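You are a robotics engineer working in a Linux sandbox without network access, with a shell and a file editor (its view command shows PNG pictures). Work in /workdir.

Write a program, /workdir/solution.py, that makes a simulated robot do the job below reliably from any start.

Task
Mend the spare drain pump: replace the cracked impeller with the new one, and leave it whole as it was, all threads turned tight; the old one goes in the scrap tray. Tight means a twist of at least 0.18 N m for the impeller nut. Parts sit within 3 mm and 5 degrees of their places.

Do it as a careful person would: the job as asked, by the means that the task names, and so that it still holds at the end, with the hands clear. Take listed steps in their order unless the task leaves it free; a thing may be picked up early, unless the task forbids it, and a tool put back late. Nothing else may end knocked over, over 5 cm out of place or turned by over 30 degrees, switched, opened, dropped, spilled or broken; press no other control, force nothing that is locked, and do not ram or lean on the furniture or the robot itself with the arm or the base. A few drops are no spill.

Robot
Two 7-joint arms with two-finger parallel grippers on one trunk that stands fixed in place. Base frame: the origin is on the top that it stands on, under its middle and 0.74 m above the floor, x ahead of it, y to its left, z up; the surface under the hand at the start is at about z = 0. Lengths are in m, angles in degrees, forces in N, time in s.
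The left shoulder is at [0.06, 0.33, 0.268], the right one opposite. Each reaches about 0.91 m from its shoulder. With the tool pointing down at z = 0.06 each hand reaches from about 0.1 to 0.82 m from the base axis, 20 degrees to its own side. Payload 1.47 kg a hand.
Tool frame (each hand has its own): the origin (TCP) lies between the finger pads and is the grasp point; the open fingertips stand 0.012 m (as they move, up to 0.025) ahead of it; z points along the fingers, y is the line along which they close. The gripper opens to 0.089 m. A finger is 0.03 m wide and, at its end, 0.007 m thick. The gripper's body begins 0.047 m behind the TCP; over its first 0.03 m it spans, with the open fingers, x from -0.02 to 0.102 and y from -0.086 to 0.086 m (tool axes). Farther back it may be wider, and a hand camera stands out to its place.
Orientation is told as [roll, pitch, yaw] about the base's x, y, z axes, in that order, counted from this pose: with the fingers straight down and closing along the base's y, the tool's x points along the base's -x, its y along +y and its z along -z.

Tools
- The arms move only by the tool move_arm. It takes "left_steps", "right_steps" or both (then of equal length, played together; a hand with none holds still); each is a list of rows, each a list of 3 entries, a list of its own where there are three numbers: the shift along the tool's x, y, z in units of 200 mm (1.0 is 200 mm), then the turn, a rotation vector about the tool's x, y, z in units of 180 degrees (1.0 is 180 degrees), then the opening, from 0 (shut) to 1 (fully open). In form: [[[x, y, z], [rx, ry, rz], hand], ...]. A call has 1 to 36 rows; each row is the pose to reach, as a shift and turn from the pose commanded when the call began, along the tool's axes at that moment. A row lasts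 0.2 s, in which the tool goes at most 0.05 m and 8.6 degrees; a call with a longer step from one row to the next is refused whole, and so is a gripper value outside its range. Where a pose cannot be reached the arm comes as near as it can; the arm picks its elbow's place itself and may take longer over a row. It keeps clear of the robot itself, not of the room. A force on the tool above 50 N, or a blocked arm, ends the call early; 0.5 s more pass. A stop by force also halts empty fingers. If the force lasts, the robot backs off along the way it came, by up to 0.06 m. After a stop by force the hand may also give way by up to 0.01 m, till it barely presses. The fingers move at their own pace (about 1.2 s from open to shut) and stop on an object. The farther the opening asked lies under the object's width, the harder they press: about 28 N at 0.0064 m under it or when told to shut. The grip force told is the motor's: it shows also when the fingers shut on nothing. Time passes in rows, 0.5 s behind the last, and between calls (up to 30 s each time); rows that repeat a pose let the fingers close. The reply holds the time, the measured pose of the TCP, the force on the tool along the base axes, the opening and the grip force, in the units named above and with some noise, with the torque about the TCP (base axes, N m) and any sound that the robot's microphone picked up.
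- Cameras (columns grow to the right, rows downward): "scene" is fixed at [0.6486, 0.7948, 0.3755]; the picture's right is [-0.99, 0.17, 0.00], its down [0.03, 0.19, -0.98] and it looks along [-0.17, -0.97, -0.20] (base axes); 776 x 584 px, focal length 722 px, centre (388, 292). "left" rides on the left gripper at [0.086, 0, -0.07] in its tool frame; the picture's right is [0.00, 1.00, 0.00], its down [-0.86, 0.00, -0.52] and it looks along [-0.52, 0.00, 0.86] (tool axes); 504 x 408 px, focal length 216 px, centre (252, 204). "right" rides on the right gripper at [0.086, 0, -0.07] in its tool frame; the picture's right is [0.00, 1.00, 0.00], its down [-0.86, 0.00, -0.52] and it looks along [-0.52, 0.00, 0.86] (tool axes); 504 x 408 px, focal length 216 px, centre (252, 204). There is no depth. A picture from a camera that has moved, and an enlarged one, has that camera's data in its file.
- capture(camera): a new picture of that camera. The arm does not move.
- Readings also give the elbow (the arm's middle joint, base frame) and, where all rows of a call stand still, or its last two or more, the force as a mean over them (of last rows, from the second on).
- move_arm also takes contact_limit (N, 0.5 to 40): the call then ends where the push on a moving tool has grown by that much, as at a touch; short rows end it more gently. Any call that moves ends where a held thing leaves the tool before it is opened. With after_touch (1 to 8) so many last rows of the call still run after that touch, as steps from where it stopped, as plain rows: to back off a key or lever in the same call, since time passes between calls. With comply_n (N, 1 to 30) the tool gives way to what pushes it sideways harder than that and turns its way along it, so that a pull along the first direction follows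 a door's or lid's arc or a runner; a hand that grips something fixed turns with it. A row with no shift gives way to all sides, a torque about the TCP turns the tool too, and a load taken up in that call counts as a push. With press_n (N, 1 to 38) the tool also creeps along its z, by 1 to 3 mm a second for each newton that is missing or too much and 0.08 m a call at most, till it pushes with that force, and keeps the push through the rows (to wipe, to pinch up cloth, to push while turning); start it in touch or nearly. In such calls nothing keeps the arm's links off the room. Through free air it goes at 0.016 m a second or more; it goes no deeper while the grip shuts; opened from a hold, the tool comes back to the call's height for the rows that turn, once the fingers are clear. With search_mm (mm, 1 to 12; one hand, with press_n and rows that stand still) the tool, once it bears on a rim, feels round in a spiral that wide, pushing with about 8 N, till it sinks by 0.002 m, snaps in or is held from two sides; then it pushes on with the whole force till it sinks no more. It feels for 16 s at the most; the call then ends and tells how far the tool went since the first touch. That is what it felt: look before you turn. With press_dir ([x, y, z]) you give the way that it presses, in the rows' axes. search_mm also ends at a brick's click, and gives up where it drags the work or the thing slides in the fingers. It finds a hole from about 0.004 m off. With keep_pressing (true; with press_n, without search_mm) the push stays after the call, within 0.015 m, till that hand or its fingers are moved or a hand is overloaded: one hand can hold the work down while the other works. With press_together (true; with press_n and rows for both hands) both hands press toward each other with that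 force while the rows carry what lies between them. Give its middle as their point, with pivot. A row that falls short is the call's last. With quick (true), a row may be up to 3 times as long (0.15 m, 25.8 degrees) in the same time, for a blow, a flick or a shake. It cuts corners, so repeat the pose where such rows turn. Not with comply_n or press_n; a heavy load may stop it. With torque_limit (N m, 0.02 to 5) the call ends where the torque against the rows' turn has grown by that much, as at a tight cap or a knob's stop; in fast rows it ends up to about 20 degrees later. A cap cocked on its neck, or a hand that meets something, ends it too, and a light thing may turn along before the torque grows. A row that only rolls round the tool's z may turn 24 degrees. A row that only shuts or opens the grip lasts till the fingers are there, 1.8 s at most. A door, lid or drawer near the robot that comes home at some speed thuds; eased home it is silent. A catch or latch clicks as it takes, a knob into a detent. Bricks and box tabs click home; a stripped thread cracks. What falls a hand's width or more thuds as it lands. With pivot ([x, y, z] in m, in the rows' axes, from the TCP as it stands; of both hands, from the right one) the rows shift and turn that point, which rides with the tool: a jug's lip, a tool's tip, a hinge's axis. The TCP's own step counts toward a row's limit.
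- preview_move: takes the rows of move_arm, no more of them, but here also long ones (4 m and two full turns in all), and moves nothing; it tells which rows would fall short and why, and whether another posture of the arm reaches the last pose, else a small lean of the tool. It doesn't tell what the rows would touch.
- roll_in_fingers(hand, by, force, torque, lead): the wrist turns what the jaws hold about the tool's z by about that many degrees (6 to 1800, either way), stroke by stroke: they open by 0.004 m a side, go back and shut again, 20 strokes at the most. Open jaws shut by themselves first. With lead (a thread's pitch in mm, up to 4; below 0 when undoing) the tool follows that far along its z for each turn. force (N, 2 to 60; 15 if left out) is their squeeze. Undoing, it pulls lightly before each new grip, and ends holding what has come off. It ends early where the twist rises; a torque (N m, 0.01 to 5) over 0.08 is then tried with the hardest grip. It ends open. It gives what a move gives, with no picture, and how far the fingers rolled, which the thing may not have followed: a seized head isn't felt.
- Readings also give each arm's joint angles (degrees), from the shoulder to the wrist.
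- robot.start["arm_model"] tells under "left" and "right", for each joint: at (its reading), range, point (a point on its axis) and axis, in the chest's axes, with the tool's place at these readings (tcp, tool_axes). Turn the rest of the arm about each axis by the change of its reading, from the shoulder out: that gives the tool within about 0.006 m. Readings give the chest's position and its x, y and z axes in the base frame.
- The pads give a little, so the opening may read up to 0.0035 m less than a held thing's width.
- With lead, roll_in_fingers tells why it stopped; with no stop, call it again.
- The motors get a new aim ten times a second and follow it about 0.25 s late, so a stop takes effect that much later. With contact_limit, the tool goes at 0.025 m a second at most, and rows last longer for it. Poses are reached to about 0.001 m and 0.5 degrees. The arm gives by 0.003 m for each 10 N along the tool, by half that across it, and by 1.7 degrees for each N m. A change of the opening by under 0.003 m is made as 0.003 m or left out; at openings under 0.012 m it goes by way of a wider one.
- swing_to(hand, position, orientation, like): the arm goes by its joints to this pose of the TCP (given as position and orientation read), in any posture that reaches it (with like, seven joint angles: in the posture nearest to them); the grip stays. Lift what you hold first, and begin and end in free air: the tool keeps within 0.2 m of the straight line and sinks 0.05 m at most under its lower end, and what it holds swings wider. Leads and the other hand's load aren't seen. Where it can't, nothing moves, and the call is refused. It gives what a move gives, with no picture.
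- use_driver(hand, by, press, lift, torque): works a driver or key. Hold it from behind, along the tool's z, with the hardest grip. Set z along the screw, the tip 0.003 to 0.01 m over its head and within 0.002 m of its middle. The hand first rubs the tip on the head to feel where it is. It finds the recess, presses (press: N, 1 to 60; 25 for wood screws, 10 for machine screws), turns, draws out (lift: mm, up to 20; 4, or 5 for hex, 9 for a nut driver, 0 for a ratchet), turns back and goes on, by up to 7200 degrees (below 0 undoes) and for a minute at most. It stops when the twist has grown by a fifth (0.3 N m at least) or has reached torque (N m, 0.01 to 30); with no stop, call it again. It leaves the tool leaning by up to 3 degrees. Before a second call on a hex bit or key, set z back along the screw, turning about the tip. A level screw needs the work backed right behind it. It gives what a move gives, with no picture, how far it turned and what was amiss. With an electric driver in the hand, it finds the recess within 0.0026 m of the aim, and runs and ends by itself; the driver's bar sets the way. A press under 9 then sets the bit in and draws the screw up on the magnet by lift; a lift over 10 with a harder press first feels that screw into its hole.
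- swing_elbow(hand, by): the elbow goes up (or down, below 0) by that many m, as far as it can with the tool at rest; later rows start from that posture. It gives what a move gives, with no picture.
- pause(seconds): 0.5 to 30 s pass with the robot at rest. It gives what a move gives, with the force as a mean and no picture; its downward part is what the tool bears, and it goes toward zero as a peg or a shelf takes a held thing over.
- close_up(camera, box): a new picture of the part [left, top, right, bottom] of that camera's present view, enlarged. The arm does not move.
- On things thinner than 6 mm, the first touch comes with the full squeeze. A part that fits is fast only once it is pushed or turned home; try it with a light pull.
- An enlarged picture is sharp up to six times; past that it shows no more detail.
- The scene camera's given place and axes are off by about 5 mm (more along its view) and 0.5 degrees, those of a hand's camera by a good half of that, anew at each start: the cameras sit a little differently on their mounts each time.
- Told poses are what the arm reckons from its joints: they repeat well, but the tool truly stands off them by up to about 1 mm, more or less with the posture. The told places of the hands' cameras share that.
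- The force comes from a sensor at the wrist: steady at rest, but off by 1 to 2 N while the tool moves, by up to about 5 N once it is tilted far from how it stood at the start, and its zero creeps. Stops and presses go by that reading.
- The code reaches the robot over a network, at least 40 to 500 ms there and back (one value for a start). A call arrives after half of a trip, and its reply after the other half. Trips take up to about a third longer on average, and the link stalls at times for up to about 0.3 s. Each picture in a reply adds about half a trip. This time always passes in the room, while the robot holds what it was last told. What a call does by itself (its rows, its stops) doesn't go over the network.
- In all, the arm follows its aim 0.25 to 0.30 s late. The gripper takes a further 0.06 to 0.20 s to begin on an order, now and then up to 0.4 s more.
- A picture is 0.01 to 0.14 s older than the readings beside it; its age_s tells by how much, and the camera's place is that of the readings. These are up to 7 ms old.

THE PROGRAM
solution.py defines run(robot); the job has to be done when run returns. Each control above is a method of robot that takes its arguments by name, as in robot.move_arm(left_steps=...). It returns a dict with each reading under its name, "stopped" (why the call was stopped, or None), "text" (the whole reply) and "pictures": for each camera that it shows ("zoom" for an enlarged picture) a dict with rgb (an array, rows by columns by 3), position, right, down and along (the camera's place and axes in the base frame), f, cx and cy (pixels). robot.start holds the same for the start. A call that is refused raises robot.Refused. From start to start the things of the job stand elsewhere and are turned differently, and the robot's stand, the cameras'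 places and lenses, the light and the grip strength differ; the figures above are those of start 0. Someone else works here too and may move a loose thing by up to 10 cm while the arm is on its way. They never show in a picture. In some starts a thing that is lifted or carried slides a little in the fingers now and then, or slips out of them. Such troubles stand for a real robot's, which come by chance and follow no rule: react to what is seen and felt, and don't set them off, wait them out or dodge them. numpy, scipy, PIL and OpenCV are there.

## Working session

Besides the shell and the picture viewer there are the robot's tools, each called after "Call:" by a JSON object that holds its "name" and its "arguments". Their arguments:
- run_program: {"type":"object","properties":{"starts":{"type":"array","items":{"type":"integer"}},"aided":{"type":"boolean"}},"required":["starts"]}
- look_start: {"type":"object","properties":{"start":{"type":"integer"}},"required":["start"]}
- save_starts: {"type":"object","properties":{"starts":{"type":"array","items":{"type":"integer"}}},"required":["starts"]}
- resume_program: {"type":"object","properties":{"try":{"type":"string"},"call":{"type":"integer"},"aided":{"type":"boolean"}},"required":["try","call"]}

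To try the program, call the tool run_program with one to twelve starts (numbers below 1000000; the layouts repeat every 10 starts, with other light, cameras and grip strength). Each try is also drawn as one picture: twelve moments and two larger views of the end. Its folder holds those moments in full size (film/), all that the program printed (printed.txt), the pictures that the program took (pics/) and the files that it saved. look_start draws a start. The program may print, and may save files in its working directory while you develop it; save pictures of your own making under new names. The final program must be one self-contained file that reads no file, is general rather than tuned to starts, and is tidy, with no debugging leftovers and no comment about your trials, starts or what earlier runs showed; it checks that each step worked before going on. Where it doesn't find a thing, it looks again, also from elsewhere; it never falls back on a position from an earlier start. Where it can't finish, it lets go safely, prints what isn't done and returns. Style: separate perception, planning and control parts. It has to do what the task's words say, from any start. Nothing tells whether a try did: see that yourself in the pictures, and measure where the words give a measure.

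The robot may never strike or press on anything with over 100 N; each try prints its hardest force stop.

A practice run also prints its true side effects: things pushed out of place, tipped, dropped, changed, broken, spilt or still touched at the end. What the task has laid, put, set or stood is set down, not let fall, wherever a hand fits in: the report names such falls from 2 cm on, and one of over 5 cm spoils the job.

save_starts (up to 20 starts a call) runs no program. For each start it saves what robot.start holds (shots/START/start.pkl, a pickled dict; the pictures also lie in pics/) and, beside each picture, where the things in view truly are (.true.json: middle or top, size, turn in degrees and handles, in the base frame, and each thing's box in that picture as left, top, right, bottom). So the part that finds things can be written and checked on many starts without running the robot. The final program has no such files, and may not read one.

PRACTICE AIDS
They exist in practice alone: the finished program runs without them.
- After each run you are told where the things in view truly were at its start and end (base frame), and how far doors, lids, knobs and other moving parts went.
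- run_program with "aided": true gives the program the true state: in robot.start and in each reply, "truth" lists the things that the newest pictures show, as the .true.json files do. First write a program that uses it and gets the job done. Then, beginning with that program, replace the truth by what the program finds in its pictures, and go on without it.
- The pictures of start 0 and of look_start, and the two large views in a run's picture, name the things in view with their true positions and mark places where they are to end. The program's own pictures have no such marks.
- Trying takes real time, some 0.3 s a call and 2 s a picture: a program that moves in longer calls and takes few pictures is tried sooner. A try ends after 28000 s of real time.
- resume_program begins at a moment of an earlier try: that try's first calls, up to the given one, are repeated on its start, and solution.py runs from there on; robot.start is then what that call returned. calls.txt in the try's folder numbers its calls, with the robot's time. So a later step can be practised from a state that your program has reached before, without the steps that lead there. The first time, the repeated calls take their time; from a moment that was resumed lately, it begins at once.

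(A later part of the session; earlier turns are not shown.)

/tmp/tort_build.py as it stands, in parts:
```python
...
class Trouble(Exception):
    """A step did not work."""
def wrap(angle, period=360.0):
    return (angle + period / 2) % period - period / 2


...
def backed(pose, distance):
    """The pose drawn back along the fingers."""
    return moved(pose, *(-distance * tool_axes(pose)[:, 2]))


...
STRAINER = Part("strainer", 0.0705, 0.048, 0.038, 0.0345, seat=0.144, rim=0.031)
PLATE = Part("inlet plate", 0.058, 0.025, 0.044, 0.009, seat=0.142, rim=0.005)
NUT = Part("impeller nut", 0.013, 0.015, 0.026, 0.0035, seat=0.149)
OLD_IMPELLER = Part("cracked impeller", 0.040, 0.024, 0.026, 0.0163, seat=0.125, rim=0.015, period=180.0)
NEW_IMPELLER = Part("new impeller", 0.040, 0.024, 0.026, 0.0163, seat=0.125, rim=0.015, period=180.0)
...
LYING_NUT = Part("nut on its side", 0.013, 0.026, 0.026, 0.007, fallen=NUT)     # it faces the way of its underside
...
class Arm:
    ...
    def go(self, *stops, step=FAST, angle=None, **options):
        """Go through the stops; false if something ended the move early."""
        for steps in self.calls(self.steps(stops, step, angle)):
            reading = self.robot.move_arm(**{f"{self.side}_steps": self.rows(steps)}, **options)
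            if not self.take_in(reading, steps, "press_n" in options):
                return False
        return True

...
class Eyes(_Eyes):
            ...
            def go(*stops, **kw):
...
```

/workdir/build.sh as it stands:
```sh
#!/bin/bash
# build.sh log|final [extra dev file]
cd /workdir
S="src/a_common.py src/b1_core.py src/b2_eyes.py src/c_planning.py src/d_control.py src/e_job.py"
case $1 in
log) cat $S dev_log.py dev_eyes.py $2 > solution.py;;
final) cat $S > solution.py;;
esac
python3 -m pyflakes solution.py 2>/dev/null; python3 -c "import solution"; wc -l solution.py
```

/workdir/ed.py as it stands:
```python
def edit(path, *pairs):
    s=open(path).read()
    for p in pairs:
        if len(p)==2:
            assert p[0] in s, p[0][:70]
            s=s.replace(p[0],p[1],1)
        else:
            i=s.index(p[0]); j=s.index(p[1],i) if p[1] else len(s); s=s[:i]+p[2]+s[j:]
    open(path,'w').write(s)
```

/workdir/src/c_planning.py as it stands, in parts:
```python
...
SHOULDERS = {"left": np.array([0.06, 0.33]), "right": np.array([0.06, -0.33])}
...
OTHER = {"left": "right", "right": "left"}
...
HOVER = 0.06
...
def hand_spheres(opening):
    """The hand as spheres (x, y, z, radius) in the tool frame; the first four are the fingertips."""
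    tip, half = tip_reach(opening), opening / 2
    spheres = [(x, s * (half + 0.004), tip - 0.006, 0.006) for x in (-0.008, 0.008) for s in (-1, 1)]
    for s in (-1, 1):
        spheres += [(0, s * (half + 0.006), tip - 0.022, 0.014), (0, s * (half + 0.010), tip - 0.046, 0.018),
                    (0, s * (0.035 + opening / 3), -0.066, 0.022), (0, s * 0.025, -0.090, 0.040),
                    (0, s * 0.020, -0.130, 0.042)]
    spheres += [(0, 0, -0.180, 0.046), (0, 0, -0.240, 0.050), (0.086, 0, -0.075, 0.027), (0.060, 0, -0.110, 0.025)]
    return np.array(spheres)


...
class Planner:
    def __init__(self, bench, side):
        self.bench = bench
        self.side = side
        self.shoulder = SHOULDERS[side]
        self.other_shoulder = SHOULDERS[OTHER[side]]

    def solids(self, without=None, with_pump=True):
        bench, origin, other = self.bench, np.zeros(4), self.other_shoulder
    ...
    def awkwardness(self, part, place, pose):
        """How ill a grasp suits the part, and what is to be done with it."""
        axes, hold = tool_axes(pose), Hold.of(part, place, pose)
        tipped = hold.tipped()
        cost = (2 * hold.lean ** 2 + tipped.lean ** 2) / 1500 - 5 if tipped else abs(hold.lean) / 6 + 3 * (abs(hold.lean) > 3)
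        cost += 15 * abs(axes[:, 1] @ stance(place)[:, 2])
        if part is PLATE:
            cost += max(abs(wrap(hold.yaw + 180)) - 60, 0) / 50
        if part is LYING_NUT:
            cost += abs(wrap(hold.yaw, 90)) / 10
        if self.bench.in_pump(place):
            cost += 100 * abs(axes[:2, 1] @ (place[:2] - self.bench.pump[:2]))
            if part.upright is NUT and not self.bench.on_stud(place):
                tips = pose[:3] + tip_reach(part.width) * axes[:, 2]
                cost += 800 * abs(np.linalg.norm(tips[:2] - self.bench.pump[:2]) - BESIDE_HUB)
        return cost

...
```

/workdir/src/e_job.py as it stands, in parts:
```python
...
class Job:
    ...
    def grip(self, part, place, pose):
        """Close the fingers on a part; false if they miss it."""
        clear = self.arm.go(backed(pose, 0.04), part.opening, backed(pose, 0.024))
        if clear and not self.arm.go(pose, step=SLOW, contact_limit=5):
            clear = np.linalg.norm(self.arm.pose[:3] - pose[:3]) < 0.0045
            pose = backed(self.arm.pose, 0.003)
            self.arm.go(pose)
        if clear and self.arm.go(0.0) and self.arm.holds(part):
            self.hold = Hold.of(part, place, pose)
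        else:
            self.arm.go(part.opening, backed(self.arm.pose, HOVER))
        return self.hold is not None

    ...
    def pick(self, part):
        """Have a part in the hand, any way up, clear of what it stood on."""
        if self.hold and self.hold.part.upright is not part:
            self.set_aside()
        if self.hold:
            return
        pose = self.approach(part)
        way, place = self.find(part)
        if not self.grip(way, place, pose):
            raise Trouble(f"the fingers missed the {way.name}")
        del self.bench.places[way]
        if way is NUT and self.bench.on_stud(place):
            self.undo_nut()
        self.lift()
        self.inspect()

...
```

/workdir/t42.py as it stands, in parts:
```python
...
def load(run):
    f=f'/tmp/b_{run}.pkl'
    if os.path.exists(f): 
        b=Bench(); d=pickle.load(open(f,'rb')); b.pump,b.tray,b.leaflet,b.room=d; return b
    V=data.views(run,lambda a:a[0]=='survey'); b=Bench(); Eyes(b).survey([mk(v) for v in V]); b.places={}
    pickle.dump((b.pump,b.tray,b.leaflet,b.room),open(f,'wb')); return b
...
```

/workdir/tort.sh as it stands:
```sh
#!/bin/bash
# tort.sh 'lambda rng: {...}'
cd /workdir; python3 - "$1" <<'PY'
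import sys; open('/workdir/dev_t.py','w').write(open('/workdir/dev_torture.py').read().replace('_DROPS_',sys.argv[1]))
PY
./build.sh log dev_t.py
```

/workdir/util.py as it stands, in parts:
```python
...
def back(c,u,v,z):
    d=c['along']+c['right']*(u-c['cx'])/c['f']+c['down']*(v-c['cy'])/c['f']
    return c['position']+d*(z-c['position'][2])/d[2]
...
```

View /tmp/a.png

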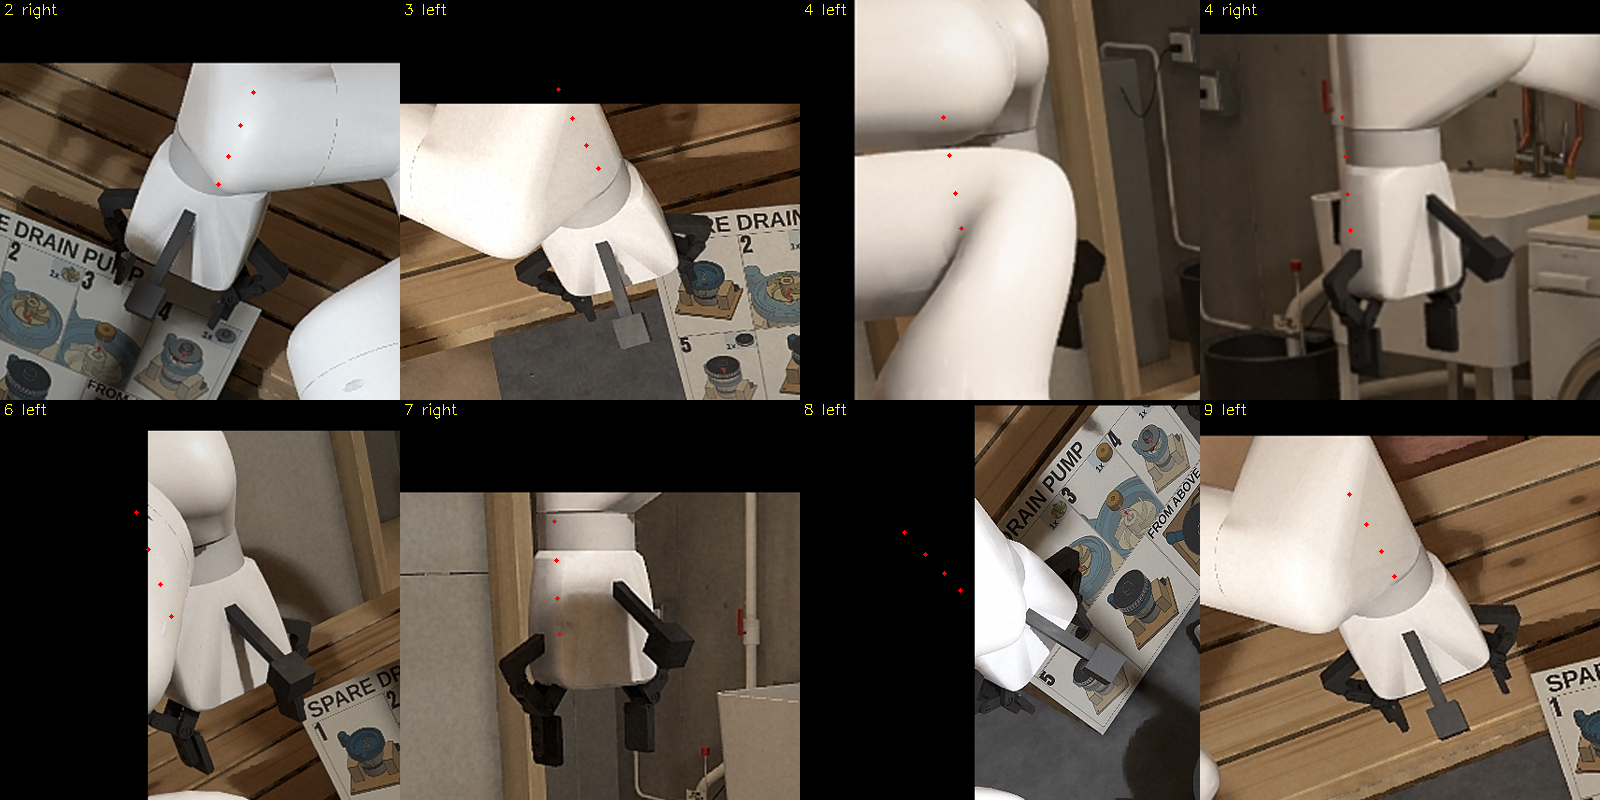

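```bash
cd /workdir; cat > /tmp/e.py <<'EOF'
from ed import edit
edit('src/c_planning.py',
 ('''    """The hand as spheres (x, y, z, radius) in the tool frame; the first four are the fingertips."""''',
  '''    """The hand as spheres (x, y, z, radius) in the tool frame: fingertips (four), fingers, body, camera, and the block on its back."""'''),
 ('''(0.060, 0, -0.110, 0.025)]
''','''(0.060, 0, -0.110, 0.025)]
    spheres += [(-0.035, y, z, 0.024) for y in (-0.006, 0.006) for z in (-0.104, -0.130, -0.156)]
'''),
 ('''        self.other_shoulder = SHOULDERS[OTHER[side]]
''','''        self.other_shoulder = SHOULDERS[OTHER[side]]
        self.failed_grasps = []
'''),
 ('''        if part is LYING_NUT:
            cost += abs(wrap(hold.yaw, 90)) / 10
''','''        if part is LYING_NUT:
            cost += abs(wrap(hold.yaw, 90)) / 10
        cost += 10 * sum(np.all(np.abs(wrap(pose - failed)) < [0.02, 0.02, 0.02, 30, 5]) for failed in self.failed_grasps)
'''))
edit('src/e_job.py',
 ('''        clear = self.arm.go(backed(pose, 0.04), part.opening, backed(pose, 0.024))
''','''        clear = self.arm.go(backed(pose, HOVER), part.opening)
'''),
 ('''        if not self.grip(way, place, pose):
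            raise Trouble(f"the fingers missed''','''        if not self.grip(way, place, pose):
            self.planner.failed_grasps.append(pose)
            raise Trouble(f"the fingers missed'''))
EOF
PYTHONPATH=. python3 /tmp/e.py && ./build.sh final && python3 t55.py | sed -n 13,22p; cat t51.py; cut -c1-60 runs/067_start316/calls.txt | awk '{printf "%s:%s ", $1, $4}' | head -c 3500
```

```text
1926 solution.py
outlet [0.1907991  0.11683012]
66
[  0.2505   0.1037   0.031  169.9052 -18.    ] 0.0111 [0.     0.03   0.0006 0.014 ] 7
[  0.2505   0.1043   0.031  189.9052 -18.    ] 0.0112 [ 0.     -0.03    0.0006  0.014 ] 7
[  0.255    0.1029   0.0303 169.9052 -12.    ] 0.0087 [-0.035  0.006 -0.104  0.024] 12
[  0.2571   0.1026   0.031  169.9052 -18.    ] 0.0176 [0.     0.03   0.0006 0.014 ] 7
[  0.2571   0.1054   0.031  189.9052 -18.    ] 0.0177 [ 0.     -0.03    0.0006  0.014 ] 7
[  0.2543   0.1031   0.0315 169.9052 -28.    ] 0.0147 [0.     0.03   0.0006 0.014 ] 7
[  0.2543   0.1049   0.0315 189.9052 -28.    ] 0.0148 [ 0.     -0.03    0.0006  0.014 ] 7
[  0.255    0.105    0.0303 189.9052 -12.    ] 0.0067 [-0.035 -0.006 -0.104  0.024] 12
# map: where on the top can a dropped nut be taken, with the other parts standing where the program puts them?
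from t42 import *
import collections
ims=[]
for k in [int(a) for a in sys.argv[1].split(',')]:
    run=f'036_start{k}'; b=load(run)
    imp=np.array([float(x) for x in open(f'runs/{run}/log.txt').read().split('bench True')[1].split('\n')[0].split('[')[-1].strip(' ]').split()])
    side=min(SHOULDERS,key=lambda s:np.linalg.norm(SHOULDERS[s]-b.pump[:2])); P=Planner(b,side); b.places={NEW_IMPELLER:imp}
    for part in (STRAINER,PLATE,NUT):
        seat=b.seat(part); h=Hold.of(part,seat,P.grasp(part,seat,P.easy_yaw(seat))); b.places[part]=h.place_at(P.spots(h,seat)[0])
    spot=b.places.pop(NUT); b.places[OLD_IMPELLER]=b.tray+[0,0,.004,0]; del b.places[NEW_IMPELLER]
    S=1000; im=np.zeros((900,700,3),np.uint8); px=lambda p:(int((p[0]+0.1)*S),int((0.45-p[1])*S))
    C=collections.Counter()
    for x in np.arange(-0.06,0.6,0.03):
      for y in np.arange(-0.36,0.42,0.03):
        p=np.array([x,y,0,0.]); 
        t=np.clip((p[:2]-b.pump[:2])@(spot[:2]-b.pump[:2])/np.sum((spot[:2]-b.pump[:2])**2),0,1)
        if np.linalg.norm(p[:2]-b.pump[:2]-t*(spot[:2]-b.pump[:2]))>0.2: continue
        p[2]=b.level_under(NUT,p)
        if min((s[:,:3]@(p[:3]+UP*.01)-s[:,3]).max() for s in P.solids())<NUT.radius-0.004 and p[2]==0 or np.linalg.norm(p[:2]-b.pump[:2])<0.06: col=(70,70,70)
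        else:
            G=P.grasps(UPTURNED_NUT,p); col=(0,200,0); tag='ok'
            if not G:
                col=(255,0,0); tag='none'
                for o in (STRAINER,PLATE):
                    keep=b.places.pop(o)
                    if P.grasps(UPTURNED_NUT,p): col=(255,200,0); tag='move'
                    b.places[o]=keep
            C[tag]+=1
        cv2.circle(im,px(p),8,col,-1)
    for part,p in b.places.items(): cv2.circle(im,px(p),int(part.radius*S),(255,255,255),1)
    cv2.circle(im,px(spot),13,(255,255,0),2); cv2.circle(im,px(b.pump),72,(80,150,255),2)
    for pl,sz in ((b.pump,BOARD_SIZE),(b.tray,TRAY_SIZE),(b.leaflet,LEAFLET_SIZE)):
        c=[px(pl[:2]+turn('z',pl[3])[:2,:2]@[sx*sz[0]/2,sy*sz[1]/2]) for sx,sy in((1,1),(1,-1),(-1,-1),(-1,1))]; cv2.polylines(im,[np.array(c)],True,(200,200,200),1)
    print(k,dict(C),flush=True); ims.append(im)
grid(ims,f'/workdir/pics/m{sys.argv[2]}.png',cols=3,scale=0.55)
1:capture 2:swing_to 3:capture 4:swing_to 5:capture 6:swing_to 7:capture 8:capture 9:swing_to 10:capture 11:swing_to 12:capture 13:swing_to 14:capture 15:swing_to 16:preview_move 17:move_arm 18:close_up 19:preview_move 20:move_arm 21:close_up 22:preview_move 23:move_arm 24:swing_elbow 25:close_up 26:preview_move 27:move_arm 28:swing_elbow 29:close_up 30:preview_move 31:move_arm 32:swing_elbow 33:close_up 34:move_arm 35:move_arm 36:move_arm 37:move_arm 38:move_arm 39:close_up 40:preview_move 41:move_arm 42:close_up 43:move_arm 44:move_arm 45:move_arm 46:preview_move 47:move_arm 48:swing_elbow 49:close_up 50:preview_move 51:move_arm 52:close_up 53:preview_move 54:move_arm 55:swing_elbow 56:close_up 57:preview_move 58:move_arm 59:swing_elbow 60:close_up 61:preview_move 62:move_arm 63:close_up 64:move_arm 65:move_arm 66:move_arm 67:move_arm 68:move_arm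 69:close_up 70:preview_move 71:move_arm 72:close_up 73:move_arm 74:move_arm 75:move_arm 76:preview_move 77:move_arm 78:swing_elbow 79:close_up 80:move_arm 81:move_arm 82:move_arm 83:move_arm 84:move_arm 85:move_arm 86:move_arm 87:move_arm 88:move_arm 89:move_arm 90:move_arm 91:move_arm 92:move_arm 93:move_arm 94:move_arm 95:move_arm 96:move_arm 97:move_arm 98:move_arm 99:move_arm 100:move_arm 101:move_arm 102:move_arm 103:move_arm 104:move_arm 105:close_up 106:preview_move 107:move_arm 108:close_up 109:pause 110:move_arm 111:move_arm 112:move_arm 113:preview_move 114:move_arm 115:swing_elbow 116:close_up 117:move_arm 118:move_arm 119:move_arm 120:move_arm 121:move_arm 122:close_up 123:preview_move 124:move_arm 125:capture 126:preview_move 127:move_arm 128:close_up 129:move_arm 130:move_arm 131:move_arm 132:capture 133:close_up 134:preview_move 135:move_arm 136:close_up 137:move_arm 138:move_arm 139:move_arm 140:move_arm 141:move_arm 142:close_up 143:preview_move 144:move_arm 145:close_up 146:move_arm 147:move_arm 148:move_arm 149:move_arm 150:move_arm 151:close_up 152:preview_move 153:move_arm 154:close_up 155:move_arm 156:move_arm 157:move_arm 158:move_arm 159:move_arm 160:close_up 161:preview_move 162:move_arm 163:swing_elbow 164:close_up 165:move_arm 166:move_arm 167:move_arm 168:move_arm 169:move_arm 170:move_arm 171:move_arm 172:move_arm 173:move_arm 174:move_arm 175:move_arm 176:move_arm 177:move_arm 178:move_arm 179:move_arm 180:move_arm 181:move_arm 182:move_arm 183:move_arm 184:move_arm 185:move_arm 186:move_arm 187:move_arm 188:close_up 189:preview_move 190:move_arm 191:close_up 192:move_arm 193:move_arm 194:move_arm 195:move_arm 196:move_arm 197:close_up 198:preview_move 199:move_arm 200:close_up 201:move_arm 202:move_arm 203:move_arm 204:move_arm 205:move_arm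 206:close_up 207:preview_move 208:move_arm 209:swing_elbow 210:close_up 211:move_arm 212:move_arm 213:move_arm 214:move_arm 215:move_arm 216:close_up 217:preview_move 218:move_arm 219:close_up 220:move_arm 221:move_arm 222:move_arm 223:move_arm 224:move_arm 225:move_arm 226:move_arm 227:move_arm 228:close_up 229:move_arm 
```

```bash
cd /workdir; cat t42.py | head -30; ls runs | grep "^036"; cat > /tmp/mk.py <<'EOF'
from t42 import *
import glob
b=load([r.split('/')[1] for r in glob.glob('runs/036_start*8')][0])
room=np.round(b.room[b.room[:,2]>0.02],3).tolist()
open('dev_res.py','w').write(f'''

def _steps(job):
    b = job.bench
    b.pump, b.tray, b.leaflet = np.array([0.13,0.03,0,180.]), np.array([0.257,-0.187,0,-31.]), np.array([0.476,-0.176,0,177.])
    b.room = np.array({room})
    b.places.update({{STRAINER: np.array([.359,.255,0,0]), PLATE: np.array([.511,.145,0,95.]), OLD_IMPELLER: np.array([.255,-.186,.004,0]),
                     NEW_IMPELLER: np.array([.13,.03,.125,180.]), NUT: np.array([.249,.104,0,0])}})
    job.arm, job.helper, job.planner = job.arms['left'], job.arms['right'], Planner(b, 'left')
    job.lost_at[NUT] = b.places[NUT]
    return _all_steps(job)[-3:]


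_all_steps, Job.steps = Job.steps, _steps
''')
EOF
PYTHONPATH=. python3 /tmp/mk.py && ./build.sh log dev_res.py
```

```text
from pv import *
import pickle,sys
exec(open('src/c_planning.py').read())
def load(run):
    f=f'/tmp/b_{run}.pkl'
    if os.path.exists(f): 
        b=Bench(); d=pickle.load(open(f,'rb')); b.pump,b.tray,b.leaflet,b.room=d; return b
    V=data.views(run,lambda a:a[0]=='survey'); b=Bench(); Eyes(b).survey([mk(v) for v in V]); b.places={}
    pickle.dump((b.pump,b.tray,b.leaflet,b.room),open(f,'wb')); return b
if __name__=='__main__':
    b=load('034_start75'); P=Planner(b,'left')
    b.places={STRAINER:np.array([.33,.315,0,0]),PLATE:np.array([.51,.33,0,0]),NUT:np.array([.285,0,0,0]),OLD_IMPELLER:np.array([.191,-.15,.004,0])}
    h=Hold(NEW_IMPELLER,np.array([.0094,0,.0412]),121,-12)
    for p in P.spots(h,np.array([-.043,-.234,0.04,0])): print(p)
    for pl in ([-.043,-.234,0,0],[.06,-.089,0,0],[.05,-.121,0,0]):
        print(pl,[(round(g[3]),round(g[4])) for g in P.grasps(NEW_IMPELLER,np.array(pl,float))][:24])
    im=np.zeros((700,900,3),np.uint8); px=lambda p:(int(450-p[1]*700),int(600-p[0]*700))
    for x,y,r in b.room: cv2.circle(im,px((x,y)),5,(0,150,0) if r>.052 else (60,60,60) if r>0 else (0,0,0),-1)
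    for p,q in b.places.items(): cv2.circle(im,px(q),int(p.radius*700),(255,255,255),1)
    cv2.circle(im,px(b.pump),50,(0,150,255),2); cv2.circle(im,px(b.leaflet),5,(255,0,255),2)
    Image.fromarray(im).save('pics/s1.png')
036_start81
036_start82
036_start83
036_start84
036_start85
036_start86
036_start87
036_start88
036_start89
036_start90Traceback (most recent call last):
  File "/tmp/mk.py", line 1, in <module>
    from t42 import *
  File "/workdir/t42.py", line 1, in <module>
    from pv import *
  File "/workdir/pv.py", line 1, in <module>
    import numpy as np, cv2, data
ModuleNotFoundError: No module named 'cv2'
```

Call:
{"name": "resume_program", "arguments": {"try": "067_start645938", "call": 186, "aided": false}}

```text
start 645938: the program ran to its end; ended at 1414 s after 477 calls; force stops 1, the hardest at 80 N; side effects: none; picture: runs/070_start645938/film.png
truly, at the start (base frame, m): new impeller middle [0.08, -0.2, 0.012], turned -50.0 degrees; pump strainer middle [0.13, 0.03, 0.168], turned -90.0 degrees; scrap tray inside top [0.257, -0.187, 0.004], turned -121.0 degrees; drain pump leaflet middle [0.476, -0.176, 0.133], turned -93.0 degrees; scrap tray middle [0.257, -0.187, 0.014], turned -121.0 degrees
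truly, at the end (base frame, m): new impeller middle [0.13, 0.03, 0.137], turned 91.0 degrees; inlet plate middle [0.511, 0.145, 0.013], turned 5.0 degrees; impeller nut middle [0.249, 0.104, 0.008], turned -29.0 degrees; pump strainer middle [0.359, 0.255, 0.024], turned -28.0 degrees; cracked impeller middle [0.255, -0.186, 0.016], turned -76.0 degrees; scrap tray inside top [0.257, -0.187, 0.004], turned -121.0 degrees; drain pump leaflet middle [0.476, -0.176, 0.133], turned -93.0 degrees
Trouble: the pump, the tray or the new impeller is nowhere to be seen.
Trouble: the pump, the tray or the new impeller is nowhere to be seen.
Trouble: the pump, the tray or the new impeller is nowhere to be seen.
Trouble: the pump, the tray or the new impeller is nowhere to be seen.
Trouble: the pump, the tray or the new impeller is nowhere to be seen.
Trouble: the pump, the tray or the new impeller is nowhere to be seen.
Trouble: the pump, the tray or the new impeller is nowhere to be seen.
Trouble: the pump, the tray or the new impeller is nowhere to be seen.
Trouble: the pump, the tray or the new impeller is nowhere to be seen.
Trouble: the pump, the tray or the new impeller is nowhere to be seen.
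Not done: find the things; find the pump's axis; take off the strainer; find the plate's tab; take off the inlet plate; take off the nut; put the cracked impeller in the scrap tray; fit the new impeller; tighten the nut; put back the inlet plate; put back the strainer.
```

```bash
cd /workdir; cp /tmp/mk.py mk_res.py; python3 mk_res.py && ./build.sh log dev_res.py && tail -3 solution.py | cut -c1-100
```

```text
2075 solution.py


_all_steps, Job.steps = Job.steps, _steps
```

Call:
{"name": "resume_program", "arguments": {"try": "067_start645938", "call": 186, "aided": false}}

```text
start 645938: the program ran to its end; ended at 2523 s after 651 calls; force stops 0; side effects: none; picture: runs/071_start645938/film.png
truly, at the start (base frame, m): new impeller middle [0.08, -0.2, 0.012], turned -50.0 degrees; pump strainer middle [0.13, 0.03, 0.168], turned -90.0 degrees; scrap tray inside top [0.257, -0.187, 0.004], turned -121.0 degrees; drain pump leaflet middle [0.476, -0.176, 0.133], turned -93.0 degrees; scrap tray middle [0.257, -0.187, 0.014], turned -121.0 degrees
truly, at the end (base frame, m): new impeller middle [0.13, 0.03, 0.137], turned 90.0 degrees; inlet plate middle [0.511, 0.145, 0.013], turned 5.0 degrees; impeller nut middle [0.13, 0.03, 0.157], turned -59.0 degrees; pump strainer middle [0.359, 0.255, 0.024], turned -28.0 degrees; cracked impeller middle [0.255, -0.186, 0.016], turned -76.0 degrees; scrap tray inside top [0.257, -0.187, 0.004], turned -121.0 degrees
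fit_nut 69 Trouble: the impeller nut does not sit in its place.
withdraw 651 Not done: tighten the nut; put back the inlet plate; put back the strainer.
```

```bash
cd /workdir; grep -v "regrip\|is_nut_held\|run_down" runs/071_start645938/log.txt | cut -c1-200 | sed -n 1,70p; grep "measure" runs/071_start645938/log.txt | cut -c1-120 | tail -12
```

```text
=== fit_nut call 0 t 0
  2 362.6 l travel<approach<pick 8 p 0.2693 0.1004 0.0884 o 0.3 -17.9 169.4 F -0.5 -0.2 0.3 Tz -0.02 w 0.0889 g 0.0 q 15 -6 27 146 14 55 21 ez 0.56 | 
      measure impeller nut [ 0.2436  0.1085  0.     -0.0029] 0.88 true None
  5 371.8 l travel<approach<pick 3 p 0.2703 0.1036 0.0881 o 0.0 -18.0 169.9 F -0.3 -0.1 0.5 Tz -0.01 w 0.0889 g 0.0 q 14 -6 27 146 14 55 21 ez 0.56 | 
      measure impeller nut [ 0.2481  0.1073  0.0045 -0.0037  0.3629  1.0178] 0.89 true None
  8 379.5 l travel<approach<pick 3 p 0.2679 0.1039 0.092 o 0.0 -18.0 169.8 F -0.4 -0.1 0.3 Tz -0.01 w 0.0889 g 0.1 q 15 -7 27 147 15 56 21 ez 0.56 | 
      measure impeller nut [ 0.2493  0.1068  0.0054 -0.0037  0.0378  0.5556] 0.91 true None
 10 386.5 l grip<pick<take 2 p 0.2697 0.1032 0.0933 o 0.0 -18.0 170.2 F 0.1 -0.2 0.1 Tz 0.0 w 0.048 g 0.1 q 14 -7 27 146 15 56 21 ez 0.56 | 
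 11 390.5 l grip<pick<take 16 contact=5 p 0.2509 0.1067 0.0364 o 0.0 -18.0 170.2 F -0.5 -0.2 0.4 Tz -0.01 w 0.048 g 0.0 q 16 1 28 152 14 44 22 ez 0.56 | 
 12 392.1 l grip<pick<take 1 p 0.2508 0.1068 0.0365 o 0.0 -18.0 170.2 F -0.2 0.0 0.5 Tz 0.0 w 0.0253 g 27.9 q 16 1 28 152 14 44 22 ez 0.56 | 
 13 393.7 l lift<pick<take 4 p 0.251 0.1065 0.0527 o 0.0 -18.0 170.2 F -0.1 -0.1 -0.3 Tz -0.01 w 0.0253 g 27.5 q 16 -2 28 151 15 47 22 ez 0.56 | 
 14 394.7 l lift<pick<take 1 p 0.2576 0.1051 0.0746 o 0.0 -18.0 170.2 F -0.4 -0.1 -0.4 Tz -0.01 w 0.0253 g 28.1 q 15 -6 28 149 16 52 21 ez 0.56 | 
      hold [ 0.008  -0.      0.0293] -170.2 -17.4 change [-0.     -0.     -0.0006] 0.0 [np.float64(0.84)] true None
 17 400.3 l travel<set_down<set_aside 5 p 0.3045 0.0951 0.0879 o -0.1 -17.7 -166.6 F -0.1 -0.2 0.1 Tz -0.01 w 0.0253 g 27.7 q 12 -3 25 144 19 51 36 ez 0.56 | 
      hold [ 0.0078 -0.      0.0301] -170.2 -17.4 change [-0.0003  0.      0.0008] 0.0 [np.float64(0.82)] true None
 19 401.8 l set_down<set_aside<bring 1 p 0.2867 0.0899 0.0489 o 0.0 -17.6 -166.8 F -0.4 -0.2 -0.4 Tz 0.0 w 0.0253 g 28.3 q 13 2 26 148 19 43 37 ez 0.56 | 
 20 403.5 l lower<set_down<set_aside 7 contact=4 p 0.2863 0.0904 0.0381 o 0.1 -17.6 -166.8 F -0.1 -0.1 -0.4 Tz 0.0 w 0.0253 g 28.0 q 13 4 26 148 19 40 37 ez 0.56 | stopped in row 4 (left hand): the fo
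 21 405.1 l lift<set_down<set_aside 4 p 0.2864 0.0903 0.0547 o 0.1 -17.6 -166.8 F -0.2 -0.1 -0.3 Tz -0.01 w 0.0253 g 27.6 q 13 1 26 148 20 44 37 ez 0.56 | 
 22 406.0 l lift<set_down<set_aside 1 p 0.2989 0.0935 0.0961 o 0.1 -17.6 -166.8 F 0.1 -0.5 0.0 Tz -0.02 w 0.0253 g 27.7 q 12 -5 25 145 20 53 36 ez 0.56 | 
 24 410.7 l travel<set_down<set_aside 18 p 0.3271 0.1008 0.0881 o -0.1 -17.6 81.9 F 0.0 -0.4 -0.2 Tz 0.0 w 0.0253 g 27.6 q 18 0 30 142 -17 51 -38 ez 0.56 | 
      hold [ 0.0083 -0.      0.0313] -170.2 -17.4 change [0.0005 0.     0.0012] 0.0 [np.float64(0.72)] true None
 26 412.2 l set_down<set_aside<bring 1 p 0.3293 0.1187 0.0501 o -0.2 -17.6 81.9 F -0.3 0.0 -0.3 Tz 0.0 w 0.0253 g 28.2 q 17 4 28 145 -23 44 -35 ez 0.56 | 
 27 414.3 l lower<set_down<set_aside 8 contact=4 p 0.3304 0.1193 0.0341 o 0.1 -17.5 82.1 F -0.5 -0.3 0.4 Tz -0.01 w 0.0253 g 28.0 q 17 7 27 145 -26 42 -32 ez 0.55 | stopped in row 6 (left hand): the f
 28 416.1 l release<set_down<set_aside 3 p 0.3276 0.1016 0.0919 o 0.0 -17.4 82.2 F 0.3 -0.5 0.0 Tz 0.02 w 0.0484 g 0.0 q 18 -1 30 142 -16 52 -39 ez 0.56 | 
 30 420.5 l travel<approach<pick 9 p 0.3305 0.1214 0.0867 o -0.1 0.1 122.2 F 0.0 -0.5 0.2 Tz 0.0 w 0.0884 g 0.1 q 14 -11 24 154 7 36 -26 ez 0.56 | 
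      measure impeller nut [  0.3325   0.1245   0.005  -88.0613   0.5856   0.389 ] 0.95 true None
 33 431.0 l travel<approach<pick 3 p 0.3334 0.1245 0.0932 o 0.1 0.0 122.9 F -0.2 -0.4 0.2 Tz 0.0 w 0.0884 g 0.1 q 14 -12 24 153 8 38 -26 ez 0.57 | 
      measure impeller nut [  0.333    0.1241   0.0053 -88.0615   0.2707   0.1884] 0.95 true None
 35 439.0 l grip<pick<take 2 p 0.3332 0.1242 0.0942 o 0.1 0.0 122.9 F -0.2 -0.4 0.3 Tz -0.01 w 0.0484 g 0.1 q 14 -12 24 153 8 38 -26 ez 0.56 | 
 36 442.8 l grip<pick<take 15 contact=5 p 0.333 0.1238 0.0335 o 0.1 0.0 122.9 F 0.1 -0.5 0.5 Tz 0.0 w 0.0484 g 0.0 q 12 0 24 155 0 24 -20 ez 0.56 | 
 37 444.4 l grip<pick<take 1 p 0.333 0.1236 0.0337 o 0.1 0.0 122.9 F -0.2 -0.8 0.6 Tz 0.01 w 0.026 g 27.5 q 12 0 24 155 0 24 -20 ez 0.56 | 
 38 446.0 l lift<pick<take 4 p 0.3327 0.1237 0.0494 o 0.1 0.0 122.9 F 0.1 -0.4 -0.3 Tz 0.0 w 0.026 g 28.0 q 13 -3 25 155 3 28 -22 ez 0.56 | 
 39 446.9 l lift<pick<take 1 p 0.3333 0.1247 0.0727 o 0.1 0.0 122.9 F 0.1 -0.4 -0.5 Tz 0.01 w 0.026 g 27.8 q 14 -8 24 154 6 33 -25 ez 0.56 | 
      hold [-0.0001 -0.      0.0267] -211.0 0.3 change [-0.0001 -0.     -0.0014] -0.0 [np.float64(0.89)] true None
 42 452.1 l travel<bring<start_nut 18 p 0.1292 0.0288 0.2179 o -0.2 0.3 -136.6 F -0.2 -0.1 -0.2 Tz 0.0 w 0.026 g 27.9 q 12 -55 52 144 40 81 83 ez 0.46 | 
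 43 453.8 l raise_elbow<travel<bring 0 p 0.1294 0.029 0.2181 o -0.1 0.6 -136.7 F 0.1 -0.3 -0.4 Tz -0.01 w 0.026 g 28.1 q 51 -34 23 147 14 66 108 ez 0.54 |  left hand out of reach, approached as far as
      hold [-0.0004 -0.      0.0276] -211.0 0.3 change [-0.0003  0.      0.0009] -0.0 [np.float64(0.88)] true None
 45 455.3 l bring<start_nut<fit_nut 1 p 0.1303 0.0291 0.1949 o 0.0 0.6 -136.7 F 0.0 -0.3 0.0 Tz -0.01 w 0.026 g 28.2 q 50 -33 25 150 14 62 108 ez 0.54 | 
 46 457.2 l lower<start_nut<fit_nut 11 contact=4 p 0.1298 0.0296 0.1888 o -0.1 0.6 -136.7 F -0.3 -0.6 0.6 Tz 0.0 w 0.026 g 28.6 q 50 -32 25 151 14 61 108 ez 0.54 | stopped in row 6 (left hand): the fo
 47 474.6 l feel_round<start_nut<fit_nut 1 press_n=8 search_=4 p 0.1298 0.0303 0.1864 o 0.3 -0.3 -141.6 F -11.2 -1.9 7.5 Tz -0.08 w 0.0255 g 28.2 q 50 -33 25 152 16 60 102 ez 0.54 |  the left tool wen
 48 475.6 l feel_round<start_nut<fit_nut 1 p 0.1297 0.0302 0.1864 o 0.0 0.2 -141.5 F -5.0 -4.0 2.8 Tz -0.16 w 0.0255 g 28.1 q 50 -33 25 151 15 60 102 ez 0.54 | 
 49 483.0 l start_nut<fit_nut<_attempt 33 torque_=0.2 p 0.1303 0.03 0.1854 o 0.0 0.5 -21.0 F -4.9 -4.3 2.3 Tz 0.02 w 0.0253 g 27.9 q 97 -31 -19 151 -11 59 -115 ez 0.54 | 
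 69 556.3 l release<leave_seated<fit_nut 3 p 0.1304 0.0306 0.2375 o -0.1 -0.2 -22.6 F -0.1 -0.6 0.1 Tz -0.01 w 0.0484 g 0.1 q 94 -34 -14 145 -9 68 -118 ez 0.54 | 
      measure impeller nut [  0.1309   0.0272   0.1535 180.0003  -0.2456  -0.2945] 0.87 true None
Trouble: the impeller nut does not sit in its place.
 72 562.7 l travel<approach<pick 20 p 0.1303 0.0273 0.2414 o -0.2 -0.1 103.8 F 0.0 -0.5 0.0 Tz -0.01 w 0.0884 g 0.1 q 67 -33 9 144 5 68 -4 ez 0.54 | 
      measure impeller nut [  0.1326   0.032    0.1546 179.9999   0.5909   0.2046] 0.9 true None
 75 570.6 l travel<approach<pick 3 p 0.1302 0.0299 0.2429 o -0.1 0.0 103.2 F 0.1 -0.4 0.0 Tz 0.0 w 0.0884 g 0.0 q 67 -33 9 144 5 69 -5 ez 0.54 | 
      measure impeller nut [  0.1326   0.032    0.1545 180.0001   0.3976   0.1652] 0.91 true None
 77 576.8 l grip<pick<take 2 p 0.1301 0.0299 0.2428 o 0.2 -0.1 103.1 F -0.1 -0.8 -0.1 Tz -0.01 w 0.0484 g 0.0 q 67 -33 8 144 5 69 -5 ez 0.54 | 
 78 580.6 l grip<pick<take 15 contact=5 p 0.1301 0.0304 0.1824 o 0.1 -0.1 103.1 F -0.3 -0.3 0.4 Tz 0.0 w 0.0484 g 0.2 q 67 -30 10 152 6 58 -5 ez 0.55 | 
 79 582.2 l grip<pick<take 1 p 0.1302 0.0304 0.1826 o 0.1 -0.1 103.1 F 0.1 -0.1 0.5 Tz 0.02 w 0.0255 g 28.2 q 67 -30 10 152 6 58 -5 ez 0.55 | 
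 99 665.6 l undo_nut<pick<take 5 contact=5 p 0.13 0.0296 0.1974 o 0.2 0.0 -136.7 F 0.1 -0.5 -0.5 Tz 0.0 w 0.0253 g 28.2 q 37 -38 36 149 24 65 100 ez 0.52 | 
100 667.4 l lift<pick<take 5 p 0.1296 0.0296 0.213 o 0.1 0.0 -136.7 F 0.3 -0.7 -0.6 Tz -0.01 w 0.0253 g 27.7 q 37 -39 35 147 23 68 100 ez 0.52 | 
101 668.4 l lift<pick<take 1 p 0.1305 0.0304 0.2373 o 0.1 0.0 -137.2 F -0.1 -0.5 -0.5 Tz -0.01 w 0.0253 g 27.8 q 36 -40 33 144 22 72 99 ez 0.52 | 
      hold [-0.0006 -0.      0.0273] 76.9 0.0 change [-0.0006 -0.     -0.0007] -0.0 [np.float64(0.87)] true None
104 671.1 l travel<bring<start_nut 5 p 0.1303 0.0301 0.2189 o 0.0 0.0 -137.2 F -0.1 -0.4 -0.5 Tz -0.01 w 0.0253 g 27.9 q 37 -39 35 147 23 69 99 ez 0.52 | 
105 672.4 l raise_elbow<travel<bring 0 p 0.1304 0.0302 0.2189 o 0.0 0.0 -137.2 F -0.1 -0.5 -0.1 Tz -0.01 w 0.0253 g 27.5 q 52 -34 21 147 13 66 108 ez 0.54 |  left hand out of reach, approached as far 
      hold [-0.0009 -0.      0.0269] 76.9 0.0 change [-0.0003  0.     -0.0004] -0.0 [np.float64(0.87)] true None
107 674.0 l bring<start_nut<fit_nut 1 p 0.1304 0.0301 0.1939 o 0.0 0.0 -136.7 F 0.0 -0.4 -0.5 Tz -0.01 w 0.0253 g 28.0 q 54 -33 22 150 13 61 109 ez 0.54 | 
108 675.9 l lower<start_nut<fit_nut 11 contact=4 p 0.1305 0.0307 0.1884 o 0.0 0.0 -136.7 F -0.1 -0.6 0.1 Tz -0.01 w 0.0253 g 28.3 q 54 -32 22 151 13 60 109 ez 0.54 | stopped in row 6 (left hand): the 
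109 686.6 l feel_round<start_nut<fit_nut 2 press_n=8 search_=4 p 0.1303 0.0305 0.1872 o 0.6 -0.1 -137.2 F -0.3 -0.1 0.1 Tz 0.0 w 0.0253 g 28.0 q 53 -33 22 152 14 59 108 ez 0.54 | stopped in row 2 (lef
110 687.6 l feel_round<start_nut<fit_nut 1 p 0.1303 0.0304 0.1872 o 0.4 0.1 -137.2 F -0.1 -0.3 -0.1 Tz 0.02 w 0.0253 g 27.5 q 53 -33 23 152 14 59 108 ez 0.54 | 
111 695.0 l start_nut<fit_nut<_attempt 33 torque_=0.2 p 0.1296 0.0301 0.1863 o 0.5 0.2 -17.5 F -0.6 0.7 3.7 Tz 0.02 w 0.0253 g 27.9 q 99 -31 -20 151 -12 60 -110 ez 0.54 | 
130 767.2 l release<leave_seated<fit_nut 3 p 0.1304 0.0301 0.2381 o 0.0 -0.2 -18.2 F 0.0 -0.6 0.5 Tz 0.0 w 0.0475 g 0.2 q 97 -34 -17 145 -11 69 -111 ez 0.54 | 
      measure impeller nut [  0.1314   0.027    0.1535 180.0009   0.0107  -0.7581] 0.88 true None
Trouble: the impeller nut does not sit in its place.
133 773.7 l travel<approach<pick 20 p 0.1308 0.0273 0.2409 o -0.1 -0.1 103.5 F -0.3 -0.7 0.0 Tz 0.0 w 0.0884 g 0.1 q 70 -32 6 144 3 68 -3 ez 0.54 | 
      measure impeller nut [  0.1326   0.0325   0.1543 180.0008   0.6193  -0.0123] 0.9 true None
136 783.4 l travel<approach<pick 3 p 0.1294 0.0298 0.2425 o 0.0 -0.1 103.3 F -0.2 -0.6 0.0 Tz 0.0 w 0.0884 g 0.2 q 70 -33 6 144 3 69 -3 ez 0.54 | 
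462 1894.3 l run_down_nut<fit_nut<_attempt 12 torque_=0.2 p 0.1296 0.0304 0.1758 o -0.1 0.0 -15.7 F 0.1 0.2 0.7 Tz -0.19
      measure impeller nut [  0.1312   0.0267   0.1534 180.0005  -0.3531  -0.4458] 0.89 true None
      measure impeller nut [  0.1328   0.0323   0.1543 180.0005   0.687    0.1421] 0.9 true None
      measure impeller nut [  0.1327   0.0324   0.1543 180.0003   0.6398  -0.061 ] 0.9 true None
524 2108.4 l run_down_nut<fit_nut<_attempt 12 torque_=0.2 p 0.1297 0.0301 0.1756 o 0.0 0.1 -12.6 F -1.9 -0.2 0.0 Tz -0.2
      measure impeller nut [  0.1312   0.027    0.1536 180.0002  -0.0979  -0.7383] 0.89 true None
      measure impeller nut [  0.1328   0.0324   0.1543 180.       0.6742  -0.2005] 0.9 true None
      measure impeller nut [  0.1328   0.0322   0.1544 180.0006   0.6042  -0.0532] 0.9 true None
586 2314.0 l run_down_nut<fit_nut<_attempt 12 torque_=0.2 p 0.1298 0.0302 0.1771 o 0.1 0.2 -10.7 F -0.4 0.0 0.6 Tz -0.29
      measure impeller nut [  0.1307   0.0272   0.1542 179.9992   0.1068  -0.3382] 0.9 true None
      measure impeller nut [  0.1327   0.0324   0.1543 179.9995   0.5643  -0.0972] 0.9 true None
      measure impeller nut [  0.1314   0.027    0.1533 180.0012   0.1724  -0.9342] 0.86 true None
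```

```bash
cd /workdir; ./tort.sh 'lambda rng: {NUT: (int(rng.integers(1,3)), rng.uniform(0.09,0.16))}'; grep -c "_drop_travel" solution.py
```

```text
2092 solution.py
2
```

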